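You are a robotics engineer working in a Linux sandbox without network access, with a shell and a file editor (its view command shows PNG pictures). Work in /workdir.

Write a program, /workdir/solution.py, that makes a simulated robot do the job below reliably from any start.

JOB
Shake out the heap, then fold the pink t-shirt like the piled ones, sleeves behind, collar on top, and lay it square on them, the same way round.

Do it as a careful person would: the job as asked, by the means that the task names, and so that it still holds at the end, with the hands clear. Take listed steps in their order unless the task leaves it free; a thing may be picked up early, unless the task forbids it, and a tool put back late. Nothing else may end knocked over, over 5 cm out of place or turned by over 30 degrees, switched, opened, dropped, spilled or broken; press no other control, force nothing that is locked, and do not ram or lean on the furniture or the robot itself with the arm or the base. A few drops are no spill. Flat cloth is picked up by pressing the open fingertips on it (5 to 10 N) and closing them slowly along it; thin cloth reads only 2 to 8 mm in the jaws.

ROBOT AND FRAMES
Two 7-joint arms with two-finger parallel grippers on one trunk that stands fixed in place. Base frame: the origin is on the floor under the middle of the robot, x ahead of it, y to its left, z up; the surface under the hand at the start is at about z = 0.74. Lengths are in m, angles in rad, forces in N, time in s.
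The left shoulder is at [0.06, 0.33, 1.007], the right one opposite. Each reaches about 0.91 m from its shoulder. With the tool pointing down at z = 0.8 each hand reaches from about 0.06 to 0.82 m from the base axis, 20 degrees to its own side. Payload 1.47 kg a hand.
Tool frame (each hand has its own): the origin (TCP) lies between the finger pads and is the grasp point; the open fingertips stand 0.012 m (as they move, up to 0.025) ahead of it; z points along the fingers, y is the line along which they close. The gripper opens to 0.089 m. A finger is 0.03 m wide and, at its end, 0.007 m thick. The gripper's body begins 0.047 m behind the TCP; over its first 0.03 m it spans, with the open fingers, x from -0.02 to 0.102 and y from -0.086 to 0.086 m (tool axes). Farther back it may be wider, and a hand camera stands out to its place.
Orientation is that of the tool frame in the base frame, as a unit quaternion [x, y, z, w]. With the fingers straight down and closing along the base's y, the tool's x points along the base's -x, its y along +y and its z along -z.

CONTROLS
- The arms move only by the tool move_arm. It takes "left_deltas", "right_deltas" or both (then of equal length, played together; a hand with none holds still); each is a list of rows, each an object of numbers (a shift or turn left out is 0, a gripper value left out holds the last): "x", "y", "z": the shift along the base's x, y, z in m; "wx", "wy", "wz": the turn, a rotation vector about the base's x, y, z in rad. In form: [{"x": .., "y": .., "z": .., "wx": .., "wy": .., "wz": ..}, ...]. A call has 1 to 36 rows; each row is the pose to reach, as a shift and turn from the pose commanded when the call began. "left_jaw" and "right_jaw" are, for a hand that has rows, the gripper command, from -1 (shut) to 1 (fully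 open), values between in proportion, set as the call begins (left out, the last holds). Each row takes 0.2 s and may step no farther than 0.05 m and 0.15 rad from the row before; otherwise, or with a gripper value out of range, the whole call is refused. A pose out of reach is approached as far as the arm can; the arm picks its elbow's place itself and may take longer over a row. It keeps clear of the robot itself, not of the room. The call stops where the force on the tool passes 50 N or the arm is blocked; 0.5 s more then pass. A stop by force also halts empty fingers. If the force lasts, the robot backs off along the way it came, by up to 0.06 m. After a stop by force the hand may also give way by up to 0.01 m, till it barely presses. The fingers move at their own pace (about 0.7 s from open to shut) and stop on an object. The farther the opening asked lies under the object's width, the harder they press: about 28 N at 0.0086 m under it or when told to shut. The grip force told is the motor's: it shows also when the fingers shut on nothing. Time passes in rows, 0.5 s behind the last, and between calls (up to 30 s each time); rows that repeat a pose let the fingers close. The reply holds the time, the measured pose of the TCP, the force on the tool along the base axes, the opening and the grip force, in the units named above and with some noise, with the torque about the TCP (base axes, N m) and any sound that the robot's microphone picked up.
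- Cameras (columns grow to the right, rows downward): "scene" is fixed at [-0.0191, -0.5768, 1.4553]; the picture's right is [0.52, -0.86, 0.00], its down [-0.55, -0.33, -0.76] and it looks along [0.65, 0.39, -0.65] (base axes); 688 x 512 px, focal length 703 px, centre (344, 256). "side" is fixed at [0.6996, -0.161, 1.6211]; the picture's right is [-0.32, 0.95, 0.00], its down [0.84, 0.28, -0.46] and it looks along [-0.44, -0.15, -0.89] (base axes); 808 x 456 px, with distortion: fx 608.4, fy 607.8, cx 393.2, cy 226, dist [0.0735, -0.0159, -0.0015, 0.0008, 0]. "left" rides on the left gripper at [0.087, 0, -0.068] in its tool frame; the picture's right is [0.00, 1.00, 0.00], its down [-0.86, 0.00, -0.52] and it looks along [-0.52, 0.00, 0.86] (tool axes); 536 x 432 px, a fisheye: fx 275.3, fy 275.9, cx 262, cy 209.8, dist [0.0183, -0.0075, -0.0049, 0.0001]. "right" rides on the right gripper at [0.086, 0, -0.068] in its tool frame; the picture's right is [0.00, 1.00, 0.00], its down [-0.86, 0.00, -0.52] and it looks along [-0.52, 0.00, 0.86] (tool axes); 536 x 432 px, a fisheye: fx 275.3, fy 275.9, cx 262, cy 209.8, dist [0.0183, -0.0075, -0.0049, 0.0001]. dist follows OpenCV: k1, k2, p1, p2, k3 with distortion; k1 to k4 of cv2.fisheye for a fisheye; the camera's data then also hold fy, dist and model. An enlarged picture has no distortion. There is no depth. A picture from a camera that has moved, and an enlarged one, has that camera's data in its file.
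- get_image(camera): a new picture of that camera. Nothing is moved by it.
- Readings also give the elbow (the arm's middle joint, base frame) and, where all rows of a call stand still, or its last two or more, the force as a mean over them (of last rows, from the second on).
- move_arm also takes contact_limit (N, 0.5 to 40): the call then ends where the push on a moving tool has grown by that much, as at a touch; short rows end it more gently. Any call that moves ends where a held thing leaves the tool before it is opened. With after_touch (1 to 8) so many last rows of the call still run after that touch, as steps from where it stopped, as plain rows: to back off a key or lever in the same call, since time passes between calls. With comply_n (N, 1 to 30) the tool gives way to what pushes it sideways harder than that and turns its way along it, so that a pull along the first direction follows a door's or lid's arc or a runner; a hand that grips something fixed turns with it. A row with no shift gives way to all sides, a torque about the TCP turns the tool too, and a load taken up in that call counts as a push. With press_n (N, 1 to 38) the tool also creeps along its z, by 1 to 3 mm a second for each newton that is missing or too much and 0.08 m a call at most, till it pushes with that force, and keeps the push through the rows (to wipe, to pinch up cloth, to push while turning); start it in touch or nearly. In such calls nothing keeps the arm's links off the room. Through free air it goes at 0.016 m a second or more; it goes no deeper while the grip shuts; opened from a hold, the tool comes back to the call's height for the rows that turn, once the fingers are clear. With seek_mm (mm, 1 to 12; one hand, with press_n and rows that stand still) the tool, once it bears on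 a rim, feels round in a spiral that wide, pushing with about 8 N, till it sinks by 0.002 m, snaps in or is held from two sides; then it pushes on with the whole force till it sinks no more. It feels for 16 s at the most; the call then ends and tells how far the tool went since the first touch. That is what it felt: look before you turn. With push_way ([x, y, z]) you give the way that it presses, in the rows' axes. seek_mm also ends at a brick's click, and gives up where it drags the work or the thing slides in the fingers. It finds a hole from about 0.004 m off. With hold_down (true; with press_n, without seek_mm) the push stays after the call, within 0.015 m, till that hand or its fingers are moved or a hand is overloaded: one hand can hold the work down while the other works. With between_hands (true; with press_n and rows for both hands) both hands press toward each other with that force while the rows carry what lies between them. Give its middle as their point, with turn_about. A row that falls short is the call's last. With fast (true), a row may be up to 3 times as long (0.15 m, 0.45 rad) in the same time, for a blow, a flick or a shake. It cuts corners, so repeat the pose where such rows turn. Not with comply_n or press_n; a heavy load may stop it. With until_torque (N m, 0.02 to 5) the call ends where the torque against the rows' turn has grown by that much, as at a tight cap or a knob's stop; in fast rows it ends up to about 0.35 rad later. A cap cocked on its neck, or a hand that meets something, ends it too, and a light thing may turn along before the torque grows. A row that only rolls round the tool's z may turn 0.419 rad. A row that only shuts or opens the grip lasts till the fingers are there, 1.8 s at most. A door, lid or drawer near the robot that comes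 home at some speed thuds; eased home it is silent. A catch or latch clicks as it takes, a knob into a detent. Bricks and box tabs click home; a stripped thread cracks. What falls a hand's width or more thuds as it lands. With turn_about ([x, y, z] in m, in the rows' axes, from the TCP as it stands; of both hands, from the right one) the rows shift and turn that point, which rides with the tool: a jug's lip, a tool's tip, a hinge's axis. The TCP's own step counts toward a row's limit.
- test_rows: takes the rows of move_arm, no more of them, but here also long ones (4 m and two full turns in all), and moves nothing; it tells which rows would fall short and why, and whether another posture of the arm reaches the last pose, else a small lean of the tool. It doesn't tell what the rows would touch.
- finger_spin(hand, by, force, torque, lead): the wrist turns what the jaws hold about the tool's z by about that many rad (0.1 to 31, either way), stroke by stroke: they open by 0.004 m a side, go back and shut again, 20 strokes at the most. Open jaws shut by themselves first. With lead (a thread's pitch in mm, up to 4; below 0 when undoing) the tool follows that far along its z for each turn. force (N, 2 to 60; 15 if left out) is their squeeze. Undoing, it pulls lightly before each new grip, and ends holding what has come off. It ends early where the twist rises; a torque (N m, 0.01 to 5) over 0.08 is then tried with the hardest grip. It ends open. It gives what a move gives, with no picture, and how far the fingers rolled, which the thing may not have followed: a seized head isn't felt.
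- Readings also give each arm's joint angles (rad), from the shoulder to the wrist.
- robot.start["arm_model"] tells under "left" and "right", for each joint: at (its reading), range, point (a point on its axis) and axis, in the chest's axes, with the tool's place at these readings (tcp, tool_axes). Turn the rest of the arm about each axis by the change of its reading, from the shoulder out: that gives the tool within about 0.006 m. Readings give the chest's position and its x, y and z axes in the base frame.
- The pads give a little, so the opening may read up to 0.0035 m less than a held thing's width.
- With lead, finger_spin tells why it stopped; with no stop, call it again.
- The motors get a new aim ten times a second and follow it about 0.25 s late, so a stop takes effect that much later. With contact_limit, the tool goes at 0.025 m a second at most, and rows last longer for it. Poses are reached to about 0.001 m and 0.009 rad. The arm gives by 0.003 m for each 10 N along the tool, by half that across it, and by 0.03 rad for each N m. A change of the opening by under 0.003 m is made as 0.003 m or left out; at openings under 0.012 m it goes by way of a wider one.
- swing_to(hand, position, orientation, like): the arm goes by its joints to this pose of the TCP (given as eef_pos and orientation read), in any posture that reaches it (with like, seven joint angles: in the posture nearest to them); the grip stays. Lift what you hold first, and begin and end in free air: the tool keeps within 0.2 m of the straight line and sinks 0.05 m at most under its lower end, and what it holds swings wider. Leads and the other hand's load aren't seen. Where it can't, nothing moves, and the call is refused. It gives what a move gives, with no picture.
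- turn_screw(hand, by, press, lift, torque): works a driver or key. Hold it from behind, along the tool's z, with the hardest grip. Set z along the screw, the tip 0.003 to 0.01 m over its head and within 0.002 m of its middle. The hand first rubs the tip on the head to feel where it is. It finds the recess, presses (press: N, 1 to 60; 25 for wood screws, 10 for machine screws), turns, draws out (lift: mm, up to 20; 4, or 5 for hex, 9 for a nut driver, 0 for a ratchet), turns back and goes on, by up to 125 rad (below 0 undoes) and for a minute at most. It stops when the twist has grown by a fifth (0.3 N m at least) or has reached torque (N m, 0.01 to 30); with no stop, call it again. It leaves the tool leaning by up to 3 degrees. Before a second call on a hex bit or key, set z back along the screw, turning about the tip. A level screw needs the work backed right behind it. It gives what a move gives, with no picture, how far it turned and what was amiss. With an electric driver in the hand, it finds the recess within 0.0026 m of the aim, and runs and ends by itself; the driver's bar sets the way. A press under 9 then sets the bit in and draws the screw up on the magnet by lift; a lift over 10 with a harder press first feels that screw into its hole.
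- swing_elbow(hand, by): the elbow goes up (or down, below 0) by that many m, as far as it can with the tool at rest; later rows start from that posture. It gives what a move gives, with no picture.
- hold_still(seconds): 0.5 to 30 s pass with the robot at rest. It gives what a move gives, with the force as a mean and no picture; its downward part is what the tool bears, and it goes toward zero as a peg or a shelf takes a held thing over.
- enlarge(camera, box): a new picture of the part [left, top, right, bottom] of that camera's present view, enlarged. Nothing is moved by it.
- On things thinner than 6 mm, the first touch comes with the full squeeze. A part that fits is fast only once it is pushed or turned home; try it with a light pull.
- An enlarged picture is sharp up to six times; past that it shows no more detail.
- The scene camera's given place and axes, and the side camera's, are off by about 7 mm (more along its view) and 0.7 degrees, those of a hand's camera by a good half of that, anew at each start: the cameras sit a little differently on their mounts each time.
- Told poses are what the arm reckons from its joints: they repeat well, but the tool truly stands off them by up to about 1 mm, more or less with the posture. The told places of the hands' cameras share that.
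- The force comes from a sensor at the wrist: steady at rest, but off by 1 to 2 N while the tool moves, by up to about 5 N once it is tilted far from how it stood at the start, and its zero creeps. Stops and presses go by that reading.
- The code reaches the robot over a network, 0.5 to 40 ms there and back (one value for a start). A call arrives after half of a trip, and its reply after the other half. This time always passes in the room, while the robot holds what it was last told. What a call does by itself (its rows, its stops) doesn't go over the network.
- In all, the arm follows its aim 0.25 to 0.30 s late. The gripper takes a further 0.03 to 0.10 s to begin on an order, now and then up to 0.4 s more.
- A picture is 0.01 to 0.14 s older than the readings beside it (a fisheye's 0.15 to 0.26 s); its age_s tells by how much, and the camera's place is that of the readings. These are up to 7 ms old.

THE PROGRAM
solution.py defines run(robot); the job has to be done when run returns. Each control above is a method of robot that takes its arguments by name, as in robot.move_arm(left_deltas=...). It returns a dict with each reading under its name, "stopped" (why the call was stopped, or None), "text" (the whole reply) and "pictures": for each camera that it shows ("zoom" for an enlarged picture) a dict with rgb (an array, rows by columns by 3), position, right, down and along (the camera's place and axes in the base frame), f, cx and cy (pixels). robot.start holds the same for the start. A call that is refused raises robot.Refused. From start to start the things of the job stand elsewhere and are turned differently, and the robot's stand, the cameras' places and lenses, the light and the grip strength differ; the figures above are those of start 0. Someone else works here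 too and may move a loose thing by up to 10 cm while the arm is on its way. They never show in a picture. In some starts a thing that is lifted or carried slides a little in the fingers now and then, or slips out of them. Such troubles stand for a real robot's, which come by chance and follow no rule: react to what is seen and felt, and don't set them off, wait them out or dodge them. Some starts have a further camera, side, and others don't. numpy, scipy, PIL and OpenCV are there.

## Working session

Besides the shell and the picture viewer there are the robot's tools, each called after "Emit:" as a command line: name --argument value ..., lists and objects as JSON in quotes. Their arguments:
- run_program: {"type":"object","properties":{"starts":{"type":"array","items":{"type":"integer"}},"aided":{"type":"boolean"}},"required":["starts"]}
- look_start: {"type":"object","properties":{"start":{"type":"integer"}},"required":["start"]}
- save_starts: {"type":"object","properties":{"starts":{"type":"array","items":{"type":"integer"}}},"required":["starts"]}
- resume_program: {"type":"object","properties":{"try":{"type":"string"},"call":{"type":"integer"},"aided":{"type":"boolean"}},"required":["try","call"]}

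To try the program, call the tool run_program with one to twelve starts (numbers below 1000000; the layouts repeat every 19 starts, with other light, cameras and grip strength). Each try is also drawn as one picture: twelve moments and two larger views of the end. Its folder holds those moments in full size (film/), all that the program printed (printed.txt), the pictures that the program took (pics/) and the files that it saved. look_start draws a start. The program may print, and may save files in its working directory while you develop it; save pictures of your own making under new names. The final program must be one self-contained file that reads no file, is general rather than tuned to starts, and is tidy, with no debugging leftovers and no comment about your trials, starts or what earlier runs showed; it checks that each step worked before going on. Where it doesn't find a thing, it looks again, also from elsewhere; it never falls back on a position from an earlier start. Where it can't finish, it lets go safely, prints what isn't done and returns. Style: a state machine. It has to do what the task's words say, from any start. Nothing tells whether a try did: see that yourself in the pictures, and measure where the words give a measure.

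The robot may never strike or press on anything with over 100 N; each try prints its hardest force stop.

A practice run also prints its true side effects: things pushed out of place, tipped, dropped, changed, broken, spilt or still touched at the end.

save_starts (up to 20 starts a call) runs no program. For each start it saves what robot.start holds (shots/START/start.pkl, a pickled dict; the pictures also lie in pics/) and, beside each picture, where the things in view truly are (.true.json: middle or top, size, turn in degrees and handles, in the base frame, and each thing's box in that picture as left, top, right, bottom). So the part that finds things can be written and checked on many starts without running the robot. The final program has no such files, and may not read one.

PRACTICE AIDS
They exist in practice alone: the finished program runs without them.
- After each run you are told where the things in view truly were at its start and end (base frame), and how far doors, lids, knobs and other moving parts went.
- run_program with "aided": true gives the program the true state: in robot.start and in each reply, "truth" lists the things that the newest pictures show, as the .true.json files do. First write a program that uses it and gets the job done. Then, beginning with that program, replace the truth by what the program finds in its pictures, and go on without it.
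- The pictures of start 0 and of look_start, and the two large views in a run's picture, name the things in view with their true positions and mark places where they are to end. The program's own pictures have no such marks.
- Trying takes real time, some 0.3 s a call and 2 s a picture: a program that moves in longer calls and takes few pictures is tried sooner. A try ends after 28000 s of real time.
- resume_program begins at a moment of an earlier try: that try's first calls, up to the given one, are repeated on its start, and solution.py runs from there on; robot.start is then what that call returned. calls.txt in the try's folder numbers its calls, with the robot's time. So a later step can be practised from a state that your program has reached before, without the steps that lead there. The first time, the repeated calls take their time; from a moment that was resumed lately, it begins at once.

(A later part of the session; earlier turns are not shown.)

```bash
cd /workdir && cat see.py
```

```text
from arms import *

# ---------------------------------------------------------------- seeing

def project(camera, points):
    """Pixels of the points in a pinhole or fisheye picture, and which of them it shows."""
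    rays = points - np.asarray(camera["position"])
    x, y, z = (rays @ np.asarray(camera[axis]) for axis in ("right", "down", "along"))
    off = np.hypot(x, y) + 1e-12
    angle = np.arctan2(off, z)
    if camera.get("model") == "fisheye":
        radius = angle * np.polyval([*camera["dist"][::-1], 1], angle ** 2)
    else:
        radius = np.tan(np.minimum(angle, 1.4))
    column = camera["cx"] + camera["f"] * radius * x / off
    row = camera["cy"] + camera.get("fy", camera["f"]) * radius * y / off
    rows, columns = camera["rgb"].shape[:2]
    shown = (angle < 1.1) & (column > 1) & (column < columns - 2) & (row > 1) & (row < rows - 2)
    return column.astype("f4"), row.astype("f4"), shown


def disc(radius):
    return cv2.getStructuringElement(cv2.MORPH_ELLIPSE, (2 * radius + 1,) * 2)


class TopView:
    """A picture redrawn as seen from straight above on a level plane; columns along x, rows along y."""

    def __init__(self, camera, middle, half, height=0.004, cell=0.0015):
        self.cell, self.origin = cell, np.asarray(middle) - half
        x, y = (np.arange(a, b, cell) for a, b in zip(self.origin, np.asarray(middle) + half))
        self.points = np.stack(np.meshgrid(x, y), -1)
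        level = np.full(self.points.shape[:2], TABLE_Z + height)
        column, row, self.shown = project(camera, np.dstack([self.points, level]))
        self.rgb = cv2.remap(np.ascontiguousarray(camera["rgb"]), column, row, cv2.INTER_CUBIC)
        self.log = np.log(cv2.GaussianBlur(self.rgb, (0, 0), 0.8).astype("f4") + 4)
        red, blue = self.log[..., 0] - self.log[..., 1], self.log[..., 2] - self.log[..., 1]
        self.pink = self.shown & (red + blue > 0.36) & (blue > -0.12) & (red - blue > 0.04) & (self.rgb[..., 0] > 35)
        self.teal = self.shown & (red < -0.15) & (blue > -0.3) & (self.rgb[..., 1] > 25)

    def pixels(self, length):
        return max(round(length / self.cell), 1)

    def patch(self, colour):
        """The largest piece of that colour with its holes filled, or None if there is no garment."""
        mask = cv2.morphologyEx(colour.astype("u1"), cv2.MORPH_OPEN, disc(self.pixels(0.003)))
        count, labels, stats, _ = cv2.connectedComponentsWithStats(mask)
        if count < 2 or stats[1:, 4].max() * self.cell ** 2 < 0.006:
            return None
        joined = cv2.morphologyEx((labels == 1 + np.argmax(stats[1:, 4])).astype("u1"), cv2.MORPH_CLOSE,
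                                  disc(self.pixels(0.004)))
        return Patch(self, ndimage.binary_fill_holes(joined))

    def side_edge(self):
        """The y of the table's side, and the x at which that side ends toward the robot; or None."""
        things = ndimage.binary_dilation(self.pink | self.teal, iterations=self.pixels(0.05))
        x, y = self.points[0, :, 0], self.points[:, 0, 1]
        usable = ndimage.binary_erosion(self.shown, iterations=4) & ~things & (x > 0.42)
        colour = np.dstack([self.log[..., 1], 3 * (self.log[..., 2] - self.log[..., 1])])
        fine, coarse = (ndimage.gaussian_filter1d(colour, width, axis=0, order=1) for width in (1.0, 3.0))
        sharp = np.minimum(np.linalg.norm(fine - coarse, axis=2), 0.06)
        profile = ndimage.uniform_filter1d((sharp * usable).sum(1) / np.maximum(usable.sum(1), self.pixels(0.2)), 5)
        if profile.max() < 0.02:
            return None
        edge = y[np.argmax(profile)]
        hue = self.log[..., 2] - self.log[..., 0]
        low, high = (np.median(hue[np.abs(y - edge - by) < 0.015], axis=0) for by in (-0.045, 0.045))
        contrast = ndimage.median_filter(np.abs(high - low), 5)
        weak = (contrast < 0.4 * np.median(contrast[(x > 0.45) & (x < 0.7)])) & (x < 0.5)
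        return edge, x[weak].max() if weak.any() else x[0]


class Patch:
    """A garment in a top view: its points, its outline and its print."""

    def __init__(self, view, mask):
        self.view, self.mask = view, mask
        self.points = view.points[mask]
        self.middle = self.points.mean(0)
        self.area = len(self.points) * view.cell ** 2
        outlines, _ = cv2.findContours(mask.astype("u1"), cv2.RETR_EXTERNAL, cv2.CHAIN_APPROX_NONE)
        self.outline = view.origin + view.cell * max(outlines, key=len)[:, 0]
        self.whole = not (ndimage.binary_dilation(mask, iterations=3) & ~ndimage.binary_erosion(view.shown)).any()
        self.depth = ndimage.distance_transform_edt(mask) * view.cell

    def star(self):
        """The middle of the printed star and the heading of one of its points, or None."""
        hue = self.view.log[..., 0] - self.view.log[..., 1]
        plain = np.median(hue[self.mask])
        printed = (hue / plain < 0.6) & (self.depth > 0.008)
        filled = ndimage.binary_fill_holes(cv2.morphologyEx(printed.astype("u1"), cv2.MORPH_CLOSE,
                                                            disc(self.view.pixels(0.005))))
        count, labels, stats, _ = cv2.connectedComponentsWithStats(filled.astype("u1"))
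        if count < 2 or stats[1:, 4].max() * self.view.cell ** 2 < 0.0015:
            return None
        points = self.view.points[labels == 1 + np.argmax(stats[1:, 4])]
        rays = (points - points.mean(0)) @ [1, 1j]
        return points.mean(0), np.angle((rays ** 5 / (np.abs(rays) + 1e-9) ** 3).sum()) / 5

    def box(self, way):
        """The rectangle round the garment, along the way."""
        s, t = self.outline @ way, self.outline @ across(way)
        return Box((s.max() + s.min()) / 2 * way + (t.max() + t.min()) / 2 * across(way), way, np.ptp(s), np.ptp(t))

    def folded_box(self):
        """The box of a folded shirt, its way toward the collar as the star's top point is; or None."""
        star = self.star()
        if star is None:
            return None
        angle = math.radians(cv2.minAreaRect(self.outline.astype("f4"))[2])
        boxes = [self.box(unit(angle + k * np.pi / 2)) for k in range(4)]
        return max(boxes, key=lambda box: math.cos(5 * (heading(box.way) - star[1])) + 20 * (box.length - box.width))

    def tips(self):
        """The corners that stand out from the middle; far and blunt ones, like a sleeve's end, first."""
        far = np.linalg.norm(self.outline - self.middle, axis=1)
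        peaks = self.outline[far == ndimage.maximum_filter1d(far, self.view.pixels(0.12), mode="wrap")]
        filled = [(np.linalg.norm(self.points - tip, axis=1) < 0.025).sum() * self.view.cell ** 2 for tip in peaks]
        return peaks[np.argsort(-np.linalg.norm(peaks - self.middle, axis=1) - 100 * np.array(filled))]

    def inside(self, tip, by=0.02):
        """A point a little inside the tip, and the way from the tip to it."""
        way = normed(self.points[np.linalg.norm(self.points - tip, axis=1) < 0.045].mean(0) - tip)
        return tip + by * way, way

    def sides(self, frame, stations):
        """The t of the garment's right and left edge at each s of the frame."""
        s, t = frame.local(self.points)
        slices = [t[np.abs(s - station) < 0.004] for station in stations]
        return np.array([(part.min(), part.max()) if len(part) else (0, 0) for part in slices]).T

    def ends(self, frame, line):
        """The s at which the garment begins and ends along a line of the frame."""
        s, t = frame.local(self.points)
        s = s[np.abs(t - line) < 0.008]
        if len(s) == 0:
            raise Trouble("the shirt is not where it was")
        return s.min(), s.max()

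    def seam(self, near):
        """How dark a stitched line shows just inside the outline, among the near points."""
        depth, light = self.depth[self.mask][near], self.view.log[..., 0][self.mask][near]
        bins = np.round(depth / self.view.cell).astype(int)
        profile = np.bincount(bins, light) / np.maximum(np.bincount(bins), 1)
        first, last, flank = (self.view.pixels(length) for length in (0.009, 0.022, 0.006))
        if len(profile) <= last + flank:
            return 0.0
        return max(min(profile[k - flank:k].max(), profile[k:k + flank + 1].max()) - profile[k]
                   for k in range(first, last + 1))

    def hems(self):
        """Straight edges as long as the hem with the body square behind them: (seam, corners), the best first."""
        hull = cv2.convexHull(self.outline.astype("f4"))[:, 0]
        found = []
        for angle in np.radians(np.arange(0, 360, 2)):
            inward = unit(angle)
            depth = self.outline @ inward - (hull @ inward).min()
            along = self.outline @ across(inward)
            edge = along[depth < 0.014]
            if not 0.25 < np.ptp(edge) < 0.34 or np.diff(np.sort(edge)).max() > 0.03:
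                continue
            corners = self.outline[[np.argmin(depth + along), np.argmin(depth - along)]]
            frame = Box(corners.mean(0), -across(normed(corners[1] - corners[0])), 0, norm(corners[1] - corners[0]))
            right, left = self.sides(frame, (0.04, 0.08, 0.12))
            if (0.25 < frame.width < 0.335 and np.abs(np.r_[left, -right] - frame.width / 2).max() < 0.045
                    and all(norm(frame.middle - other.middle) > 0.05 for _, other in found)):
                s, t = frame.local(self.points)
                found.append((self.seam((s < 0.04) & (np.abs(t) < frame.width / 2 - 0.04)), frame))
        return sorted(found, key=lambda hem: -hem[0])

    def front(self):
        """If the shirt lies face up at full length: a frame at its star that points to the collar."""
        star = self.star()
        if star is None:
            return None
        frames = [Box(star[0], unit(star[1] + k * 2 * np.pi / 5), 0, 0) for k in range(5)]
        frame = min(frames, key=lambda frame: self.ends(frame, 0)[0])
        stations = np.linspace(-0.26, -0.07, 9)
        for _ in range(2):
            slope = np.polyfit(stations, self.sides(frame, stations).mean(0), 1)[0]
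            frame.way = unit(heading(frame.way) + math.atan(slope))
        s, t = frame.local(self.points)
        for line in (-0.065, 0.065):
            along = s[np.abs(t - line) < 0.01]
            if len(along) == 0 or along.min() > -0.27 or along.max() < 0.105 or np.ptp(along) < 0.405:
                return None
        return frame

    def creased(self, box):
        """The length of the dark lines in the box, the print left out."""
        shade = cv2.morphologyEx(self.view.log[..., 0], cv2.MORPH_BLACKHAT, disc(self.view.pixels(0.006)))
        star = self.star()
        plain = self.mask & (self.depth > 0.01) & (box.distance(self.view.points) == 0)
        if star:
            plain &= np.linalg.norm(self.view.points - star[0], axis=2) > 0.066
        count, _, stats, _ = cv2.connectedComponentsWithStats((plain & (shade > 0.11)).astype("u1"))
        lengths = np.hypot(stats[1:, 2], stats[1:, 3]) * self.view.cell
        return lengths[lengths > 0.02].sum()
```

```bash
cd /workdir && cat tracks.py && cat dev.py exp.py solution.py
```

```text
from see import *
import copy

# ---------------------------------------------------------------- tracks

SHIRT_LENGTH, BODY_WIDTH, SHIRT_SPAN = 0.44, 0.32, 0.46
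HANG = 0.42                 # how far the shirt hangs below its pinched hem or shoulders
FOLD_BULGE = 0.0125         # a side fold comes to lie this far outside the pinched line
END_BULGE = 0.006           # and the cross fold this far
END_SHIFT = 0.016           # the cross fold is let go this far inside the pile's edge
GRIP = 0.028                # and is pinched this far from the middle on both sides, where the flaps end
STACK_TILTS = (0.3, 0.0, -0.2)            # how the fingers may lean, tips toward the collar, to let it go
BARE_LEANS = (0.0, -0.1, -0.2, -0.3)      # how the fingers may lean, tips first, to slide the bare pile
LOADED_LEANS = (0.3, 0.2)                 # and to slide it without touching the shirt on top
ARCS = [(side, length, turn) for side in np.arange(4) * np.pi / 2 for length in np.arange(0.01, 0.62, 0.015)
        for turn in np.arange(-0.7, 0.71, 0.07) if abs(turn) <= length / 0.35]


def pair_tracks(points, path, spin):
    """Two tracks about a path of (middle, height, turn) or (middle, height, turn, lean)."""
    half = (points[0] - points[1]) / 2
    return [[pose_at(middle + side * norm(half) * unit(heading(half) + turn), height, spin + turn, *lean)
             for middle, height, turn, *lean in path] for side in (1, -1)]


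def line_track(point, inward, spin, height, end, way, length):
    """One point is lifted till all hangs from it, and drawn down along the way to the end."""
    start = end - length * way
    over = (point + 0.1 * inward + start) / 2
    path = [(point, height + 0.003), (point + 0.04 * inward, 0.18), (point + 0.1 * inward, 0.36), (over, 0.56),
            (start, 0.51), (end - 0.55 * length * way, 0.25), (end - 0.15 * length * way, 0.05), (end, 0.015),
            (end, 0.1)]
    return [pose_at(at, rise, spin) for at, rise in path]


def sleeve_tracks(points, spin, end):
    """Two ends are lifted, turned across the robot's front and drawn away from it till their middle is at end."""
    middle, ahead = points.mean(0), unit(0)
    turn = wrap(2 * (np.pi / 2 - heading(points[0] - points[1]))) / 2
    path = [(middle, 0.003, 0), (middle, 0.12, 0), (end - 0.2 * ahead, 0.44, turn), (end - 0.38 * ahead, 0.37, turn),
            (end - 0.2 * ahead, 0.17, turn), (end - 0.06 * ahead, 0.04, turn), (end, 0.012, turn), (end, 0.1, turn)]
    return pair_tracks(points, path, spin)


def lay_tracks(points, outward, end, way, flip):
    """Two points of an edge are lifted, turned and drawn along the way till their middle is at end.

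    The edge leads, so the same face stays up if outward is turned onto the way, and the other if against it.
    """
    middle = points.mean(0)
    turn = wrap(heading(way) + np.pi * flip - heading(outward))
    first, start = middle - 0.15 * outward, end - (HANG + 0.04) * way
    path = [(middle, 0.003, 0), (middle - 0.04 * outward, 0.12, 0), (first, 0.33, 0), (first, HANG + 0.09, 0)]
    path += [(first + (start - first) * k, HANG + 0.05 - 0.04 * k, turn * k) for k in (0.33, 0.67, 1)]
    path += [(end - 0.27 * way, 0.22, turn), (end - 0.08 * way, 0.04, turn), (end, 0.012, turn), (end, 0.1, turn)]
    return pair_tracks(points, path, heading(points[0] - points[1]) + np.pi / 2)


def tuck_tracks(points, inward):
    """Two points of a fold line rise till the flap hangs free, and come down so that it trails under."""
    middle, top, lean = points.mean(0), 0.165, 0.4 * inward
    path = [(0, 0.003, 0), (0.06 * top, 0.4 * top, 0), (0.3 * top, 0.78 * top, 0), (0.72 * top, top, 0),
            (0.62 * top, 0.8 * top, 0), (0.22 * top, 0.42 * top, 0.5), (-0.005, 0.03, 1), (-0.016, 0.012, 1),
            (-0.03, 0.03, 1), (-0.035, 0.1, 1)]
    return pair_tracks(points, [(middle + by * inward, height, 0, k * lean) for by, height, k in path],
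                       heading(inward) + np.pi / 2)


def stack_tracks(points, way, pile, height, tilt):
    """The strip is lifted by its cross fold and drawn over the pile from the collar's end, the hem underneath.

    The hands stand close, so they lean apart, the cameras outward.
    """
    middle, turn = points.mean(0), wrap(heading(pile.way) - heading(way))
    end, hang, lean = pile.at(END_SHIFT - pile.length / 2), pile.length - END_BULGE, tilt * pile.way
    start, top = end + (hang + 0.01) * pile.way, height + hang + 0.03
    path = [(middle, 0.003, 0), (middle, 0.1, 0), (middle, top, 0), ((middle + start) / 2, top, turn / 2),
            (start, top, turn), (start, top - 0.05, turn),
            (end + 0.5 * hang * pile.way, height + 0.45 * hang, turn, lean / 2),
            (end + 0.025 * pile.way, height + 0.035, turn, lean), (end, height + 0.018, turn, lean),
            (end - 0.015 * pile.way, height + 0.036, turn, lean), (end - 0.02 * pile.way, height + 0.1, turn, lean)]
    left, right = np.array(pair_tracks(points, path, heading(across(way))))
    apart = (left - right)[:, :2] / norm(points[0] - points[1])
    for track, side, lean in ((left, 1, 0.5), (right, -1, 0.27)):
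        track[:, 3:5] -= side * lean * apart
        track[-1, :2] += side * 0.03 * apart[-1]
    right[:, 5] += np.pi
    return left, right


def push_track(pile, side, length, turn, lean):
    """The open fingers, leaning tips first, set down behind the pile, slide it along an arc and draw back."""
    behind = (pile.length if abs(math.cos(side)) > 0.5 else pile.width) / 2 + FINGER_WIDTH / 2
    track = []
    for k, extra in [(0, 0.022), *((k, 0) for k in np.linspace(0, 1, 9)), (1, 0.015)]:
        box = pile.slid(side, k * length, k * turn)
        way = heading(pile.way) + side + k * turn
        track.append(pose_at(box.middle - (behind + extra) * unit(way), 0.0, way, lean * unit(way)))
    return np.array(track)


def push_way(room, pile, arc, leans):
    """The right hand's track for that arc, or None if hand or pile would not keep to the table and in reach."""
    side, length, turn = arc
    if not all(room.on_table(pile.slid(side, k * length, k * turn).corners(), -0.025) for k in (0.5, 1)):
        return None
    for lean in leans:
        options = []
        for flip in (np.pi, 0):
            try:
                track, cost = wound("right", push_track(pile, *arc, lean) + [0, 0, 0, 0, 0, flip])
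            except Trouble:
                continue
            if room.on_table(track[:, :2], 0.02) and room.fit("right", track, False)[0].all():
                options.append((cost + 0.3 * (flip == 0), track))
        if options:
            return best_first(options)[0][1]
    return None


def strain(points):
    """How far the farther hand has to stretch to hold the two points."""
    return min(max(map(distance_from, hands, points)) for hands in (HANDS, HANDS[::-1]))


def loading_cost(room, pile):
    """How awkward it is for the arms to lay a packet on a pile that stands there."""
    room = copy.copy(room)
    room.pile = pile
    tracks = stack_tracks(np.array([pile.at(0, GRIP), pile.at(0, -GRIP)]), pile.way, pile, room.pile_height, STACK_TILTS[0])
    try:
        left, right = (wound(hand, track[4::2])[0] for hand, track in zip(HANDS, tracks))
        return room.settle_way([dict(zip(HANDS, poses)) for poses in zip(left, right)])[1]
    except Trouble:
        return np.inf
import os,time,sys,json,pickle,traceback,builtins
import job
from job import *
np.set_printoptions(suppress=True,precision=3,linewidth=200)
_log=None
def log(*a):
    global _log
    if _log is None: _log=open('log.txt','a')
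    builtins.print(*a,file=_log,flush=True)
job.print=lambda *a: log('!!',*a)
def startno(): return int(os.getcwd().split('start')[-1].split('_')[0])
def truth(s,name='pink'):
    T=s.readings.get('truth',[]); T=T if isinstance(T,list) else T.get('things',[])
    for t in T:
        if name in t['name']: return t
_call=Arms.call; Arms.n=0
def call(s,name,**k):
    t=time.time(); o=_call(s,name,**k); Arms.n+=1
    if name=='move_arm':
        log(f"  [{Arms.n} t={o.get('time')}] "+' | '.join(f"{h[0]}{s.pose(h)[:3]} {np.round(s.pose(h)[3:],1)} F{np.round(s.readings[h+'_force'])} g{s.gap(h)}" for h in HANDS if h+'_deltas' in k),'E',np.round(s.readings['right_elbow'][1:],2),(o.get('stopped') or '')[:90])
        for l in o['text'].split('\n'):
            if not l.startswith(('left_','right_','chest','time','taken','stopped','truth')) and 'joints allow' not in l: log('     >',l[:300])
    elif name=='swing_to': log(f'  [{Arms.n} swing]',k['hand'],np.round(k['like'],2),np.array(s.readings[k['hand']+'_joint angles'])-k['like'],o.get('stopped'))
    elif name=='test_rows' and 'fall short' in o['text']: log(f'  [{Arms.n} test]',o['text'][:300].replace('\n',' '))
    return o
Arms.call=call
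_find=Job.find; Job.k=0; Job.last='start'
def B(b): return b and f'({b.middle[0]:.3f},{b.middle[1]:.3f},{math.degrees(heading(b.way)):.0f},{b.length:.3f}x{b.width:.3f})'
def find(s,colour,guess,height,distance):
    p=_find(s,colour,guess,height,distance); t=truth(s.arms,colour)
    v=TopView(s.arms.readings['pictures']['zoom'],p.middle,0.3 if distance>0.4 else 0.2,height,0.0012 if distance>0.4 else 0.0008); img=v.rgb.copy()
    if t and 'own_corners' in t:
        for q in t['own_corners']+[t['neck']]: cv2.circle(img,tuple(((np.array(q[:2])-v.origin)/v.cell).astype(int)),3,(0,0,255),-1)
    if s.room.pile and distance<0.4: cv2.polylines(img,[((s.room.pile.corners()-v.origin)/v.cell).astype('i4')],True,(255,255,0))
    Job.k+=1; cv2.imwrite(f'top_{Job.k:02d}_{colour}_{Job.last}.jpg',img.transpose(1,0,2)[::-1,::-1,::-1])
    c=dict(s.arms.readings['pictures']['zoom']); pickle.dump((c,p.middle,height,t),open(f'top_{Job.k:02d}.pkl','wb'))
    if colour=='pink':
        f=p.front()
        log(f'LOOK {Job.k} [{Arms.n}] at {p.middle} area {p.area:.3f} hems',[(round(float(a),2),B(h)) for a,h in p.hems()],'front',B(f),f and round(float(p.creased(Box(f.at(-0.11),f.way,0.3,0.15))),2),t and {k:t[k] for k in('lies_open','top_z')})
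        if f: log('   sides',p.sides(f,FOLD_STATIONS[::2]).ravel())
        if distance<0.4: log('   misfit',s.misfit(p),B(p.folded_box()),'w',np.diff(p.sides(s.room.pile,[-0.09,-0.045,0,0.045,0.075]),axis=0)[0],'fill %.2f'%(p.area/(lambda b:b.length*b.width)(p.box(s.room.pile.way))),'crease %.2f'%p.creased(s.room.pile),t and np.array(s.room.pile.local(np.array(t['own_corners'])[:,:2])).T.ravel())
    else: log(f'LOOK {Job.k} pile',B(p.folded_box()),t and (t['centre'],t['yaw']+90))
    return p
Job.find=find
def traced(name):
    inner=getattr(Job,name)
    def step(s):
        if name!='assess': Job.last=name
        if name!='assess': log(f'== {name} [{Arms.n}] t={s.arms.readings["time"]}')
        if name in Job.stop_at: return State.DONE
        try: r=inner(s)
        except Trouble as e:
            Job.troubles-=1
            if Job.troubles<0: log('!! STOP',name,e); return State.DONE
            raise
        if name=='survey': log('room',np.array([s.room.near,s.room.right,s.room.left,s.room.pile_height]))
        return r
    setattr(Job,name,step)
Job.stop_at=(); Job.troubles=0
for st in State:
    if st is not State.DONE: traced(st.name.lower())
def guarded(f):
    try: f()
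    except Exception: log(traceback.format_exc()); builtins.print('crash')
from dev import *
import re
def pop():
    q=json.load(open('/workdir/queue.json')); json.dump(q[1:],open('/workdir/queue.json','w')); return q[0]
def restore(robot,run,call):
    d=f'/workdir/runs/{run}'; robot.start['arm_model']=robot.start.get('arm_model') or pickle.load(open('/workdir/shots/0/start.pkl','rb'))['arm_model']; j=Job(robot); j.shaken=True; j.visits[State.DRAW_OUT]=1
    for l in open(d+'/log.txt'):
        m=re.search(r'\[(\d+)[\] ]',l)
        if m and not l.startswith('room') and int(m.group(1))>call: break
        if l.startswith('room'):
            r=j.room; r.near,r.right,r.left,r.pile_height=map(float,l[6:-2].split())
        m=re.match(r'LOOK (\d+) pile \((.*?),(.*?),(.*?),(.*?)x(.*?)\)',l)
        if m:
            x,y,a,L,W=map(float,m.groups()[1:]); j.room.pile=Box((x,y),unit(math.radians(a)),L+0.01,W+0.008); j.home=j.home or j.room.pile
        m=re.match(r'LOOK (\d+) \[',l)
        if m: k=int(m.group(1))
    c,mid,h,t=pickle.load(open(f'{d}/top_{k:02d}.pkl','rb')); v=TopView(c,mid,0.42,h); j.cloth=v.patch(v.pink); j.expected=j.cloth.middle
    j.fetched=norm(j.home.middle-j.room.pile.middle)>0.02
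    return j
def snap(j,*cams):
    for c in cams: j.arms.call('get_image',camera=c)
def report(j):
    j.realpile,j.realheight=j.room.pile,j.room.pile_height
    j.room.pile,j.room.pile_height=j.target
    p=j.find("pink",j.room.pile.middle,j.room.pile_height+0.018,0.34); t=truth(j.arms); pile=j.room.pile
    j.packet=p; r,l=p.sides(pile,[-0.09,-0.045,0,0.045,0.075])
    print('misfit',j.misfit(p),'L',l,'R',r,'w',l-r)
    if t: print('own',np.array(pile.local(np.array(t['own_corners']+[t['neck']])[:,:2])).T.ravel(),'corn',np.array(pile.local(np.array(t['corners'])[:,:2])).T.ravel(),t['top_z'])
def stack(self,inset=0.012,gap=0.04,force=9,pull=0,toe=0,look=(),shift=0.004,table=False,**k):
    cloth, pile = self.cloth, self.room.pile
    frame = cloth.front()
    right, left = cloth.sides(frame, FOLD_STATIONS)
    slope, offset = np.polyfit(FOLD_STATIONS, (right + left) / 2, 1)
    frame = Box(frame.at(0, offset), unit(heading(frame.way) + slope), 0, 0)
    fold = frame.local(cloth.outline)[0].max() - pile.length + END_BULGE
    (right,), (left,) = cloth.sides(frame, [fold])
    half = (left - right) / 2 - inset
    points = np.array([frame.at(fold, half), frame.at(fold, -half)])
    height=self.room.pile_height
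    if table: pile,height=Box(frame.at(fold+0.1),frame.way,pile.length,pile.width),0
    self.target=pile,height
    tracks=np.array(stack_tracks(points, frame.way, Box(pile.at(shift),pile.way,pile.length,pile.width), height))
    out=(tracks[0,:,:2]-tracks[1,:,:2]); out/=np.linalg.norm(out,axis=1,keepdims=True)
    for tr,sg in zip(tracks,(1,-1)):
        tr[1:,:2]+=sg*out[1:]*pull/2
        tr[1:,3:5]-=sg*out[1:]*toe
        if not table: continue
    if k.get('one'):
        tracks=tracks.mean(0,keepdims=True); tracks[:,:,5]+=k.get('spin',0)
    plans=self.room.plans(list(tracks))
    if k.get('rel'):
        pinch=plans[0][1][1]
        for tr in tracks:
            pose=min(pinch.values(),key=lambda p:norm(p[:2]-tr[0,:2])); tr[1:,3:5]+=pose[3:5]
        plans=self.room.plans(list(tracks))
    way = self.arms.take(plans, gap, force=force)
    self.arms.carry(*way[:2], step=0.035)
    snap(self,*look)
    self.arms.carry(*way[2:4], step=0.03, turn=0.1, rest=3)
    snap(self,*look)
    self.arms.carry(*way[4:-2], step=0.025)
    self.arms.release(*way[-2:], gap=0.025)
def strip_frame(cloth):
    frame = cloth.front()
    right, left = cloth.sides(frame, FOLD_STATIONS)
    slope, offset = np.polyfit(FOLD_STATIONS, (right + left) / 2, 1)
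    return Box(frame.at(0, offset), unit(heading(frame.way) + slope), 0, 0)
def zfold(self,t=0.068,gap=0.035,force=9,look=(),inn=0.02,**k):
    cloth,pile=self.cloth,self.room.pile; frame=strip_frame(cloth); way=frame.way
    s=min(cloth.ends(frame,x)[1] for x in (t,-t))-inn; hem=cloth.ends(frame,0)[0]; top=frame.local(cloth.outline)[0].max()
    points=np.array([frame.at(s,t),frame.at(s,-t)]); m=points.mean(0); L=s-hem
    T=Box(frame.at(top-0.16),way,pile.length,pile.width); self.target=T,0
    end=T.at(T.length/2-(top-s)); a=T.length-(top-s); fold=T.at(-T.length/2); b=L-a-0.012; land=fold+b*way
    path=[(m,0.003,0),(m-0.03*way,0.1,0),(m-0.12*way,0.33,0),(land,L+0.03,0),(land,L-0.005,0),(land-0.06*way,L-0.04,0),(fold-0.012*way,a+0.02,0),(fold+0.5*a*way,0.6*a+0.02,0),(end-0.02*way,0.05,0),(end,0.025,0),(end+0.01*way,0.1,0)]
    w=self.arms.take(self.room.plans(pair_tracks(points,path,heading(across(way)))),gap,force=force)
    self.arms.carry(*w[:3],step=0.035,rest=3); snap(self,*look)
    self.arms.carry(*w[3:6],step=0.025); snap(self,*look)
    self.arms.carry(*w[6:-1],step=0.025)
    self.arms.release(w[-1],gap=0.025)
def transfer(self,t=0.07,gap=0.04,force=10,inn=0.024,look=(),**k):
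    T=self.room.pile; P=self.realpile; h=self.realheight; self.room.pile,self.room.pile_height=P,h
    packet=self.packet; way=T.way; r,l=packet.sides(T,[0,0.06]); frame=Box(T.at(0,(r+l).mean()/2),way,0,0)
    s=min(packet.ends(frame,x)[1] for x in (t,-t))-inn; a=s-packet.ends(frame,0)[0]
    points=np.array([frame.at(s,t),frame.at(s,-t)]); m=points.mean(0); turn=wrap(heading(P.way)-heading(way))
    fold=P.at(-P.length/2); end=fold+a*P.way; start=fold-0.01*P.way; top=h+a+0.04
    path=[(m,0.003,0),(m-0.03*way,0.1,0),(m-0.1*way,top,0),((m-0.1*way+start)/2,top,turn/2),(start,top,turn),(start,top-0.04,turn),(start+0.55*a*P.way,h+0.55*a,turn),(end-0.02*P.way,h+0.045,turn),(end,h+0.02,turn),(end+0.01*P.way,h+0.1,turn)]
    w=self.arms.take(self.room.plans(pair_tracks(points,path,heading(across(way)))),gap,force=force,slack=0.025)
    self.arms.carry(*w[:2],step=0.035); snap(self,*look)
    self.arms.carry(*w[2:4],step=0.03,turn=0.1,rest=3)
    self.arms.carry(*w[4:-1],step=0.025)
    self.arms.release(w[-1],gap=0.028); self.target=P,h
import sys
sys.path.insert(0,'/workdir')
from dev import *
def run(robot):
    Job.troubles=4; job.MOST_VISITS[State.DRAW_OUT]=3; job.MOST_VISITS[State.STACK]=2
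    guarded(Job(robot).run)
```

```bash
cd /workdir && cat job.py
```

```text
from tracks import *
import collections
import enum

# ---------------------------------------------------------------- the job

State = enum.Enum("State", "SURVEY ASSESS DRAW_OUT SHAKE_OUT SPREAD TURN_OVER FOLD_SIDE FETCH_PILE STACK "
                           "CHECK RETURN_PILE DONE")
MOST_VISITS = {State.SURVEY: 4, State.ASSESS: 70, State.RETURN_PILE: 14, State.FOLD_SIDE: 16}
FOLD_STATIONS = np.linspace(-0.27, 0.08, 15)


class Job:
    """Each state's method does one step and returns the next state."""

    def __init__(self, robot):
        self.room = Room()
        self.arms = Arms(robot, self.room)
        self.visits = collections.Counter()
        self.home = None            # where the pile belongs
        self.fetched = False        # whether the pile has been slid away from there
        self.dock = None            # where it is to stand while it is loaded
        self.packet = None          # the box of the shirt, once it lies neatly on the pile
        self.expected = None        # where to look for the shirt first
        self.cloth = None           # the shirt as it was last seen
        self.shaken = False
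        self.lays = 0               # two-hand lays since the shirt was last drawn out
        self.shakes = 0
        self.held = None            # the ends of the last shake

    def run(self):
        state = State.SURVEY
        while state is not State.DONE:
            self.visits[state] += 1
            if self.visits[state] > MOST_VISITS.get(state, 12):
                return self.give_up(state)
            try:
                state = getattr(self, state.name.lower())()
            except Trouble as trouble:
                print(f"{state.name}: {trouble}")
                self.let_go()
                state = State.ASSESS if self.home else State.SURVEY
        print("The pink t-shirt lies folded on the pile.")

    # ------------------------------------------------------------ looking

    def wide_view(self, hand, y, height=0.004):
        """A top view of the table round y from the hand's whole picture."""
        self.arms.travel({hand: pose_at((0.4, y), 0.46, lean=(0.35, 0))}, gap=0, rest=2)
        picture = self.arms.call("get_image", camera=hand)["pictures"][hand]
        return TopView(picture, (0.55, y), np.array([0.45, 0.8]), height, 0.003)

    def close_view(self, point, distance):
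        """An enlarged picture from the right hand above the point."""
        x, y = np.clip(point[0] - 0.05, 0.27, 0.66), np.clip(point[1], self.room.right + 0.14, 0.2)
        station, _ = self.room.settle({"right": pose_at((x, y), distance, lean=(0.25, 0))})
        self.arms.travel(station, rest=2)
        return self.arms.call("enlarge", camera="right", box=[110, 0, 420, 280])["pictures"]["zoom"]

    def find(self, colour, guess, height, distance):
        """The garment of that colour, seen whole from above: at the guess, or wherever a wider look shows it."""
        places = [max(-0.5, self.room.right + 0.25), 0.15]
        for _ in range(5):
            if guess is None:
                view = self.wide_view("right", places[0], height)
                places.reverse()
            else:
                view = TopView(self.close_view(guess, distance), guess, 0.42, height)
            patch = view.patch(getattr(view, colour))
            if patch and patch.whole and guess is not None:
                return patch
            guess = patch and patch.middle
            distance = min(distance + 0.06, 0.5)
        raise Trouble(f"no {colour} shirt is seen whole")

    def find_cloth(self):
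        self.cloth = self.find("pink", self.expected, 0.004, 0.44)
        self.expected = self.cloth.middle
        return self.cloth

    def find_pile(self, guess):
        """Measures the bare pile. Its rounded rim shows a little less than it is."""
        box = self.find("teal", guess, self.room.pile_height - 0.005, 0.34).folded_box()
        if box is None:
            raise Trouble("the pile's print is not seen")
        self.room.pile = Box(box.middle, box.way, box.length + 0.01, box.width + 0.008)
        return self.room.pile

    def watch_pile(self):
        """Measures the pile again. If someone has moved it, it belongs where it stands now."""
        before, pile = self.room.pile, self.find_pile(self.room.pile.middle)
        if math.hypot(pile.length - before.length, pile.width - before.width) > 0.015:
            self.room.pile = before         # a part of it is hidden
        elif pile.offset_from(before) > 0.025 and not self.fetched:
            self.home, self.dock = pile, self.dock_plan()[1]

    def find_packet(self, guess):
        return self.find("pink", guess, self.room.pile_height + 0.018, 0.34)

    def feel_down(self, pose, to):
        """Lowers the right hand from the pose till it touches; returns the pose there."""
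        self.arms.move({"right": pose}, step=0.03)
        if not self.arms.move({"right": np.r_[pose[:2], to, pose[3:]]}, step=0.01, contact_limit=4):
            raise Trouble("the hand touched nothing")
        return self.arms.pose("right")

    # ------------------------------------------------------------ planning

    def push_plan(self, cost, leans, suits=lambda end, arc: True):
        """The cheapest arc along which the right hand can slide the pile: its track, and the pile at its end."""
        pile = self.room.pile
        ranked = sorted((cost(pile.slid(*arc)) + 0.02 * arc[1] + 0.02 * abs(arc[2]), arc) for arc in ARCS)
        for price, arc in ranked:
            track = push_way(self.room, pile, arc, leans) if price < np.inf else None
            if track is not None and suits(pile.slid(*arc), arc):
                return track, pile.slid(*arc)
        raise Trouble("the pile cannot be slid that way")

    def dock_plan(self, strip=None):
        """How to slide the pile to where both hands work well over it; no track if they already do."""
        room, pile = self.room, self.room.pile
        if loading_cost(room, pile) < (0.3 if self.fetched else 0.11):
            return None, pile

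        def cost(box):
            (x, y), angle = box.middle, heading(box.way)
            if not (-0.36 < y < min(room.left - 0.39, -0.1) and abs(angle) < 0.45) or (strip and box.gap_to(strip) < 0.02):
                return np.inf
            reach = max(distance_from("left", box.middle) - 0.71, 0)
            return abs(y + 0.25) + 3 * reach + 0.7 * max(0.44 - x, 0) + 0.2 * abs(angle + 0.08)

        def suits(end, arc):
            side, length, turn = arc
            askew = Box(end.middle, unit(heading(end.way) + 0.07), end.length, end.width)
            return (push_way(room, end, (side + np.pi, length, -turn), LOADED_LEANS) is not None
                    and loading_cost(room, askew) < 0.25)

        return self.push_plan(cost, BARE_LEANS, suits)

    def can_fold_at(self, middle, way):
        """Whether a shirt there points about as the pile will, and leaves room for it once it is a strip."""
        return (-0.35 < heading(way) < 0.55
                and Box(middle, way, SHIRT_LENGTH, self.dock.width).gap_to(self.dock) > 0.025)

    def work_places(self):
        """Where the spread shirt may lie, as (cost, box); places where it can be folded and stacked first."""
        dock, places = self.dock, []
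        for angle, x, y in itertools.product(np.radians(np.arange(-180, 180, 15)), np.arange(0.4, 0.68, 0.02),
                                             np.arange(-0.2, 0.26, 0.02)):
            box = Box((x, y), unit(angle), SHIRT_LENGTH, BODY_WIDTH)
            corners = box.corners()
            if not self.room.on_table(corners, 0.0) or corners[:, 0].min() < 0.24:
                continue
            sleeves = Box(box.at(0.1), box.way, 0.14, SHIRT_SPAN)
            if min(box.gap_to(self.room.pile), sleeves.gap_to(self.room.pile) + 0.02) > 0.035:
                pairs = [[box.at(s, t) for t in (0.135, -0.135)] for s in (-0.2, 0.26)]
                pairs += [[box.at(s, t) for s in (-0.2, 0.18)] for t in (0.08, -0.08)]
                cost = (sum(25 * max(strain(pair) - 0.62, 0) ** 2 for pair in pairs) + 0.3 * (1 - box.way @ dock.way)
                        + sum(0.15 * (not self.room.on_table(corners, margin)) for margin in (0.015, 0.03)))
                places.append((cost + 3 * (not self.can_fold_at(box.middle, box.way)), box))
        return best_first(places)

    def lay_plans(self, points, outward, by_hem):
        """Plans for laying the shirt at a work place: by its hem, or turned over by its shoulders."""
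        found, tried = [], collections.Counter()
        for cost, box in self.work_places():
            angle = round(heading(box.way), 2)
            tried[angle] += 1
            if tried[angle] > 3 or (found and cost > found[0][0]) or len(found) == 4:
                continue
            if by_hem:
                plans = self.room.plans(lay_tracks(points, outward, box.at(-0.2), -box.way, False))
                for side in (1, -1) if plans and cost < 3 else ():
                    tracks = tuck_tracks(np.array([box.at(s, side * 0.08) for s in (-0.2, 0.18)]), -side * across(box.way))
                    folds = self.room.plans([track[:8:3] for track in tracks])
                    cost += folds[0][0] if folds else 3
            else:
                plans = self.room.plans(lay_tracks(points, outward, box.at(0.18), box.way, True))
            if plans:
                found = best_first(found + [(cost + plans[0][0], plans[0][1])])
        return found

    def side_to_fold(self, frame):
        """Which side of the shirt sticks out, 1 for the left, -1 the right or 0; None if one is too narrow."""
        right, left = self.cloth.sides(frame, FOLD_STATIONS)
        half = self.room.pile.width / 2
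        if min(left.min(), -right.max()) < half - 0.025:
            return None
        over = {1: left.max() - half, -1: -right.min() - half}
        side = max(over, key=over.get)
        return side if over[side] > 0.014 else 0

    # ------------------------------------------------------------ states

    def survey(self):
        """Finds the table's edges and the pile, and feels how high that is."""
        room, start = self.room, min(self.arms.pose("right")[1], -0.3)
        room.right = start - 0.2
        for y in (start, start + 0.1, start - 0.06):
            view = self.wide_view("right", y, 0.0)
            edge = view.side_edge()
            if edge and y - 0.7 < edge[0] < y:
                break
        else:
            raise Trouble("the table's right edge is not seen")
        room.right, room.near = edge[0], max(edge[1], 0.18)
        pile, heap = view.patch(view.teal), view.patch(view.pink)
        self.expected = heap and heap.middle
        edge = self.wide_view("left", 0.3, 0.0).side_edge()
        if edge is None or edge[0] < room.right + 0.8:
            raise Trouble("the table's left edge is not seen")
        room.left = edge[0]
        spot = pile.middle if pile else self.find("teal", None, 0.04, 0.34).middle
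        above, _ = room.settle({"right": pose_at(spot, 0.15, bearing("right", spot))})
        self.arms.travel(above, gap=0)
        room.pile_height = self.feel_down(raised(above, -0.06)["right"], TABLE_Z)[2] - TABLE_Z
        self.arms.move(above)
        if self.find_pile(spot).distance(spot) > 0 or room.pile_height < 0.01:
            raise Trouble("the pile was not under the hand")
        self.dock = self.dock_plan()[1]
        self.home = room.pile
        return State.ASSESS

    def assess(self):
        """Looks at the shirt and picks the step that it needs."""
        cloth = self.find_cloth()
        gaps = self.room.pile.distance(cloth.points)
        if np.mean(gaps == 0) > 0.6 and self.shaken:
            return State.CHECK
        self.packet = None
        if np.mean(gaps == 0) > 0.1:
            return State.DRAW_OUT
        frame = cloth.front() if self.shaken else None
        if frame:
            side = self.side_to_fold(frame)
            if side == 0:
                return State.FETCH_PILE
            if side and (not cloth.hems() or self.can_fold_at(frame.at(-0.08), frame.way)):
                return State.FOLD_SIDE
        if self.fetched:
            return State.RETURN_PILE if gaps.min() > 0.07 else State.DRAW_OUT
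        hems = [frame for seam, frame in cloth.hems() if seam > 0.04]
        if hems and self.shaken and self.lays < 5:
            long = np.ptp(hems[0].local(cloth.points)[0]) > 0.41
            return State.TURN_OVER if long and cloth.star() is None else State.SPREAD
        if self.shakes < 3 and self.visits[State.DRAW_OUT] and self.ends_to_shake() is not None:
            return State.SHAKE_OUT
        return State.DRAW_OUT

    def middle_y(self, half):
        """The y nearest to the robot's middle with half a width of free table on both sides."""
        return min(max(self.room.pile.corners()[:, 1].max() + half, 0), self.room.left - 0.27)

    def draw_out(self):
        """Lifts the heap by one corner, shakes it and draws it out into a line beside the pile."""
        room, tips = self.room, self.cloth.tips()
        point, inward = self.cloth.inside(tips[(self.visits[State.DRAW_OUT] - 1) // 3 % min(len(tips), 2)])
        height = room.pile_height * (room.pile.distance(point) < 0.02)
        end, line, length = np.array([max(0.42, room.near + 0.2), self.middle_y(0.3) + 0.21]), unit(np.pi / 2), 0.5
        if end[1] - 0.47 < room.pile.corners()[:, 1].max():
            end, line, length = np.array([max(0.28, room.near + 0.05), min(room.left - 0.12, 0.2)]), unit(np.pi), 0.42
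        plans = [plan for spin in (0, np.pi / 2) for plan in
                 room.plans([line_track(point, inward, heading(inward) + spin, height, end, line, length)])]
        way = self.arms.take(best_first(plans), slack=0.03)
        self.arms.carry(*way[:3])
        self.arms.shake(way[2], 1)
        self.expected, self.lays, self.shakes, self.held = end - 0.21 * line, 0, 0, None
        self.arms.carry(*way[3:-1])
        self.arms.release(way[-1])
        return State.ASSESS

    def ends_to_shake(self):
        """Two corners about as far apart as the sleeves, other than the two that were held last."""
        tips = self.cloth.tips()[:5]
        pairs = [np.array(pair) for pair in itertools.combinations(tips, 2) if norm(pair[0] - pair[1]) > 0.33]
        if self.held is not None:
            pairs = [pair for pair in pairs
                     if np.linalg.norm(pair[:, None] - self.held, axis=2).min(1).max() > 0.1]
        return max(pairs, key=lambda pair: norm(pair[0] - pair[1]), default=None)

    def shake_out(self):
        """Takes both ends, stretches and shakes the shirt between them and lays it down hem first."""
        self.shakes += 1
        points = np.array([self.cloth.inside(tip)[0] for tip in self.ends_to_shake()])
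        end = np.array([max(0.66, self.room.near + 0.41), self.middle_y(0.27)])
        line = heading(points[0] - points[1])
        plans = [plan for spin in (0, np.pi / 2) for plan in self.room.plans(sleeve_tracks(points, line + spin, end))]
        way = self.arms.take(best_first(plans), slack=0.02)
        self.expected = end - [0.17, 0]
        self.arms.carry(*way[:2])

        def apart(station, by):
            return {hand: shifted(station[hand], (0, side * by / 2, 0)) for hand, side in zip(HANDS, (1, -1))}

        span = way[1]["left"][1] - way[1]["right"][1]
        self.arms.move(apart(way[1], max(0.5 - span, 0.01)), step=0.005, contact_limit=4)
        more = self.arms.pose("left")[1] - self.arms.pose("right")[1] - span - 0.015
        way, _ = self.room.settle_way([apart(station, more) for station in way[1:]])
        self.arms.carry(way[0])
        self.arms.shake(way[0], 2)
        self.arms.carry(*way[1:-1])
        self.arms.release(way[-1])
        self.shaken, self.held = True, np.array([way[-1][hand][:2] for hand in HANDS])
        return State.ASSESS

    def lay(self, plans, gap):
        self.lays += 1
        way = self.arms.take(plans, gap)
        self.expected = np.mean([way[-4][hand][:2] for hand in HANDS], axis=0)
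        self.arms.carry(*way[:3])
        self.arms.shake(way[2], 1)
        self.arms.carry(*way[3:-1])
        self.arms.release(way[-1])
        self.held = None
        return State.ASSESS

    def spread(self):
        """Takes the hem by its corners and lays the shirt out flat where it can be folded."""
        self.watch_pile()
        hem = self.cloth.hems()[0][1]
        points = np.array([hem.at(0.018, side * (hem.width / 2 - 0.018)) for side in (1, -1)])
        return self.lay(self.lay_plans(points, -hem.way, True), 0.035)

    def turn_over(self):
        """Takes a shirt that lies face down by its shoulders and lays it face up."""
        hem = self.cloth.hems()[0][1]
        points = np.array([hem.at(self.cloth.ends(hem, t)[1] - 0.02, t) for t in (0.105, -0.105)])
        return self.lay(self.lay_plans(points, hem.way, False), 0.03)

    def fold_side(self):
        """Folds one side with its sleeve behind the body."""
        frame, half = self.cloth.front(), self.room.pile.width / 2
        side = self.side_to_fold(frame)
        other = -side * self.cloth.sides(frame, FOLD_STATIONS)[(1 - side) // 2]
        if other.max() < half + 0.014:
            slope, offset = np.polyfit(FOLD_STATIONS, -side * other, 1)
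            frame = Box(frame.at(0, (offset + side * half) / 2), unit(heading(frame.way) + slope), 0, 0)
        line = side * (half - FOLD_BULGE)
        first, last = self.cloth.ends(frame, line)
        points = np.array([frame.at(first + 0.018, line), frame.at(last - 0.02, line)])
        way = self.arms.take(self.room.plans(tuck_tracks(points, -side * across(frame.way))))
        self.arms.carry(*way[:3], step=0.035)
        self.arms.carry(*way[3:-2], step=0.025)
        self.arms.release(*way[-2:], gap=0.025)
        return State.ASSESS

    def push(self, track):
        """Slides the pile along the track with the open fingers just above the table."""
        above, _ = self.room.settle({"right": shifted(track[0], (0, 0, 0.12))})
        self.arms.travel(above)
        if not self.arms.prepare([{"right": shifted(pose, (0, 0, 0.02))} for pose in track]):
            raise Trouble("the arm cannot follow the push")
        touch = self.feel_down(shifted(track[0], (0, 0, 0.06)), TABLE_Z - 0.03)
        if touch[2] > TABLE_Z + 0.005:
            raise Trouble("the fingers met something above the table")
        stations = [{"right": np.r_[pose[:2], touch[2] + 0.006, pose[3:]]} for pose in track]
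        self.arms.move(*stations, step=0.012)
        self.arms.move(self.room.settle(raised(stations[-1], 0.13))[0])

    def fetch_pile(self):
        """Slides the pile into the reach of both hands, if it lies beyond."""
        strip = self.cloth.box(self.cloth.front().way)
        self.watch_pile()
        track, dock = self.dock_plan(strip)
        if track is None:
            return State.STACK
        self.fetched = True
        try:
            self.push(track)
        finally:
            self.find_pile(dock.middle)
        return State.STACK if loading_cost(self.room, self.room.pile) < 0.3 else State.ASSESS

    def stack(self):
        """Folds the strip across as it is lifted, and lays it on the pile."""
        cloth, pile = self.find_cloth(), self.room.pile
        front = cloth.front()
        if front is None:
            raise Trouble("the strip has come apart")
        right, left = cloth.sides(front, FOLD_STATIONS)
        slope, offset = np.polyfit(FOLD_STATIONS, (right + left) / 2, 1)
        frame = Box(front.at(0, offset), unit(heading(front.way) + slope), 0, 0)
        fold = frame.local(cloth.outline)[0].max() - pile.length + END_BULGE
        (right,), (left,) = cloth.sides(frame, [fold])
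        grip = GRIP + np.clip(left - right - 0.185, 0, 0.02)
        points = np.array([frame.at(fold, (right + left) / 2 + t) for t in (grip, -grip)])
        tracks = [stack_tracks(points, frame.way, pile, self.room.pile_height, tilt) for tilt in STACK_TILTS]
        plans = [*filter(None, (self.room.plan(HANDS, pair) for pair in tracks)), *self.room.plans(tracks[1])]
        way = self.arms.take(plans, 0.04, force=9)
        self.arms.carry(*way[:2], step=0.035)
        self.expected = pile.middle
        self.arms.carry(*way[2:4], step=0.03, turn=0.1, rest=3)
        self.arms.carry(*way[4:-2], step=0.025)
        self.arms.release(*way[-2:], gap=0.025)
        return State.CHECK

    def misfit(self, packet):
        """By how much the packet's edges miss the pile's: collar, fold, left, right; above 0 where it sticks out."""
        pile = self.room.pile
        s, t = pile.local(packet.outline)
        return np.array([s.max(), -s.min(), t.max(), -t.min()]) - np.repeat([pile.length, pile.width], 2) / 2

    def fault_of(self, packet):
        """What is not neat about the shirt on the pile, or None."""
        pile, box, misfit = self.room.pile, packet.folded_box(), self.misfit(packet)
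        if box is None or box.way @ pile.way < math.cos(0.2):
            return "its print does not show the way that the pile's does"
        if np.abs(np.r_[misfit, misfit.reshape(2, 2).sum(1)]).max() > 0.023:
            return "it does not fit the pile's edges"
        s, t = pile.local(packet.star()[0])
        if abs(t) > 0.02 or pile.length / 2 + misfit[0] - s < 0.11:
            return "its collar does not show in the middle"
        sides = np.abs(packet.sides(box, np.linspace(-0.085, 0.075, 17)))
        if (sides.max(1) - np.median(sides, axis=1)).max() > 0.014 or packet.area < 0.82 * box.length * box.width:
            return "it is not square"
        return None

    def check(self):
        """Judges the shirt on the pile. One that is not neat is taken off and begun again."""
        self.cloth, self.packet = self.find_packet(self.room.pile.middle), None
        fault = self.fault_of(self.cloth)
        if fault:
            print(f"The shirt is taken off the pile again: {fault}.")
            return State.DRAW_OUT
        self.packet = self.cloth.folded_box()
        return State.RETURN_PILE if self.fetched else State.DONE

    def return_pile(self):
        """Slides the pile toward its own place. Under the shirt it is followed by the shirt's outline."""
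        pile = self.room.pile
        track, end = self.push_plan(self.home.offset_from, LOADED_LEANS)
        try:
            self.push(track)
        finally:
            if self.packet:
                self.expected, after = end.middle, self.find_packet(end.middle).folded_box()
                self.room.pile = pile.carried(self.packet, after) if after else end
            else:
                self.find_pile(end.middle)
        self.fetched = self.room.pile.offset_from(self.home) > 0.02
        return State.CHECK if self.packet else State.ASSESS

    # ------------------------------------------------------------ ending

    def let_go(self):
        """Lowers what the hands hold to just above the pile's height, opens them and lifts them clear."""
        arms, floor = self.arms, TABLE_Z + self.room.pile_height + 0.05

        def lower():
            if any(map(arms.holds, HANDS)):
                shut = {hand: np.r_[pose[:2], min(pose[2], floor), pose[3:]]
                        for hand, pose in arms.poses().items() if arms.gap(hand) < 0.02}
                arms.move(self.room.settle(shut)[0])

        def part():
            arms.stay(HANDS, 3, gaps={hand: max(arms.gap(hand), 0.04) for hand in HANDS})

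        def lift():
            arms.move({hand: np.r_[pose[:2], max(pose[2], floor + 0.05), pose[3:]] for hand, pose in arms.poses().items()})

        for step in (lower, part, lift):
            try:
                step()
            except Trouble as trouble:
                print(f"While letting go: {trouble}")

    def give_up(self, state):
        """Puts the pile back if it can, and tells what is not done."""
        try:
            if self.fetched:
                self.return_pile()
        except Trouble as trouble:
            print(f"While putting the pile back: {trouble}")
        self.let_go()
        print(f"Not done: {state.name} failed too often.",
              "" if self.packet else "The pink t-shirt does not lie neatly on the pile.",
              "The pile is not back in its place." if self.fetched else "")


def run(robot):
    Job(robot).run()
```

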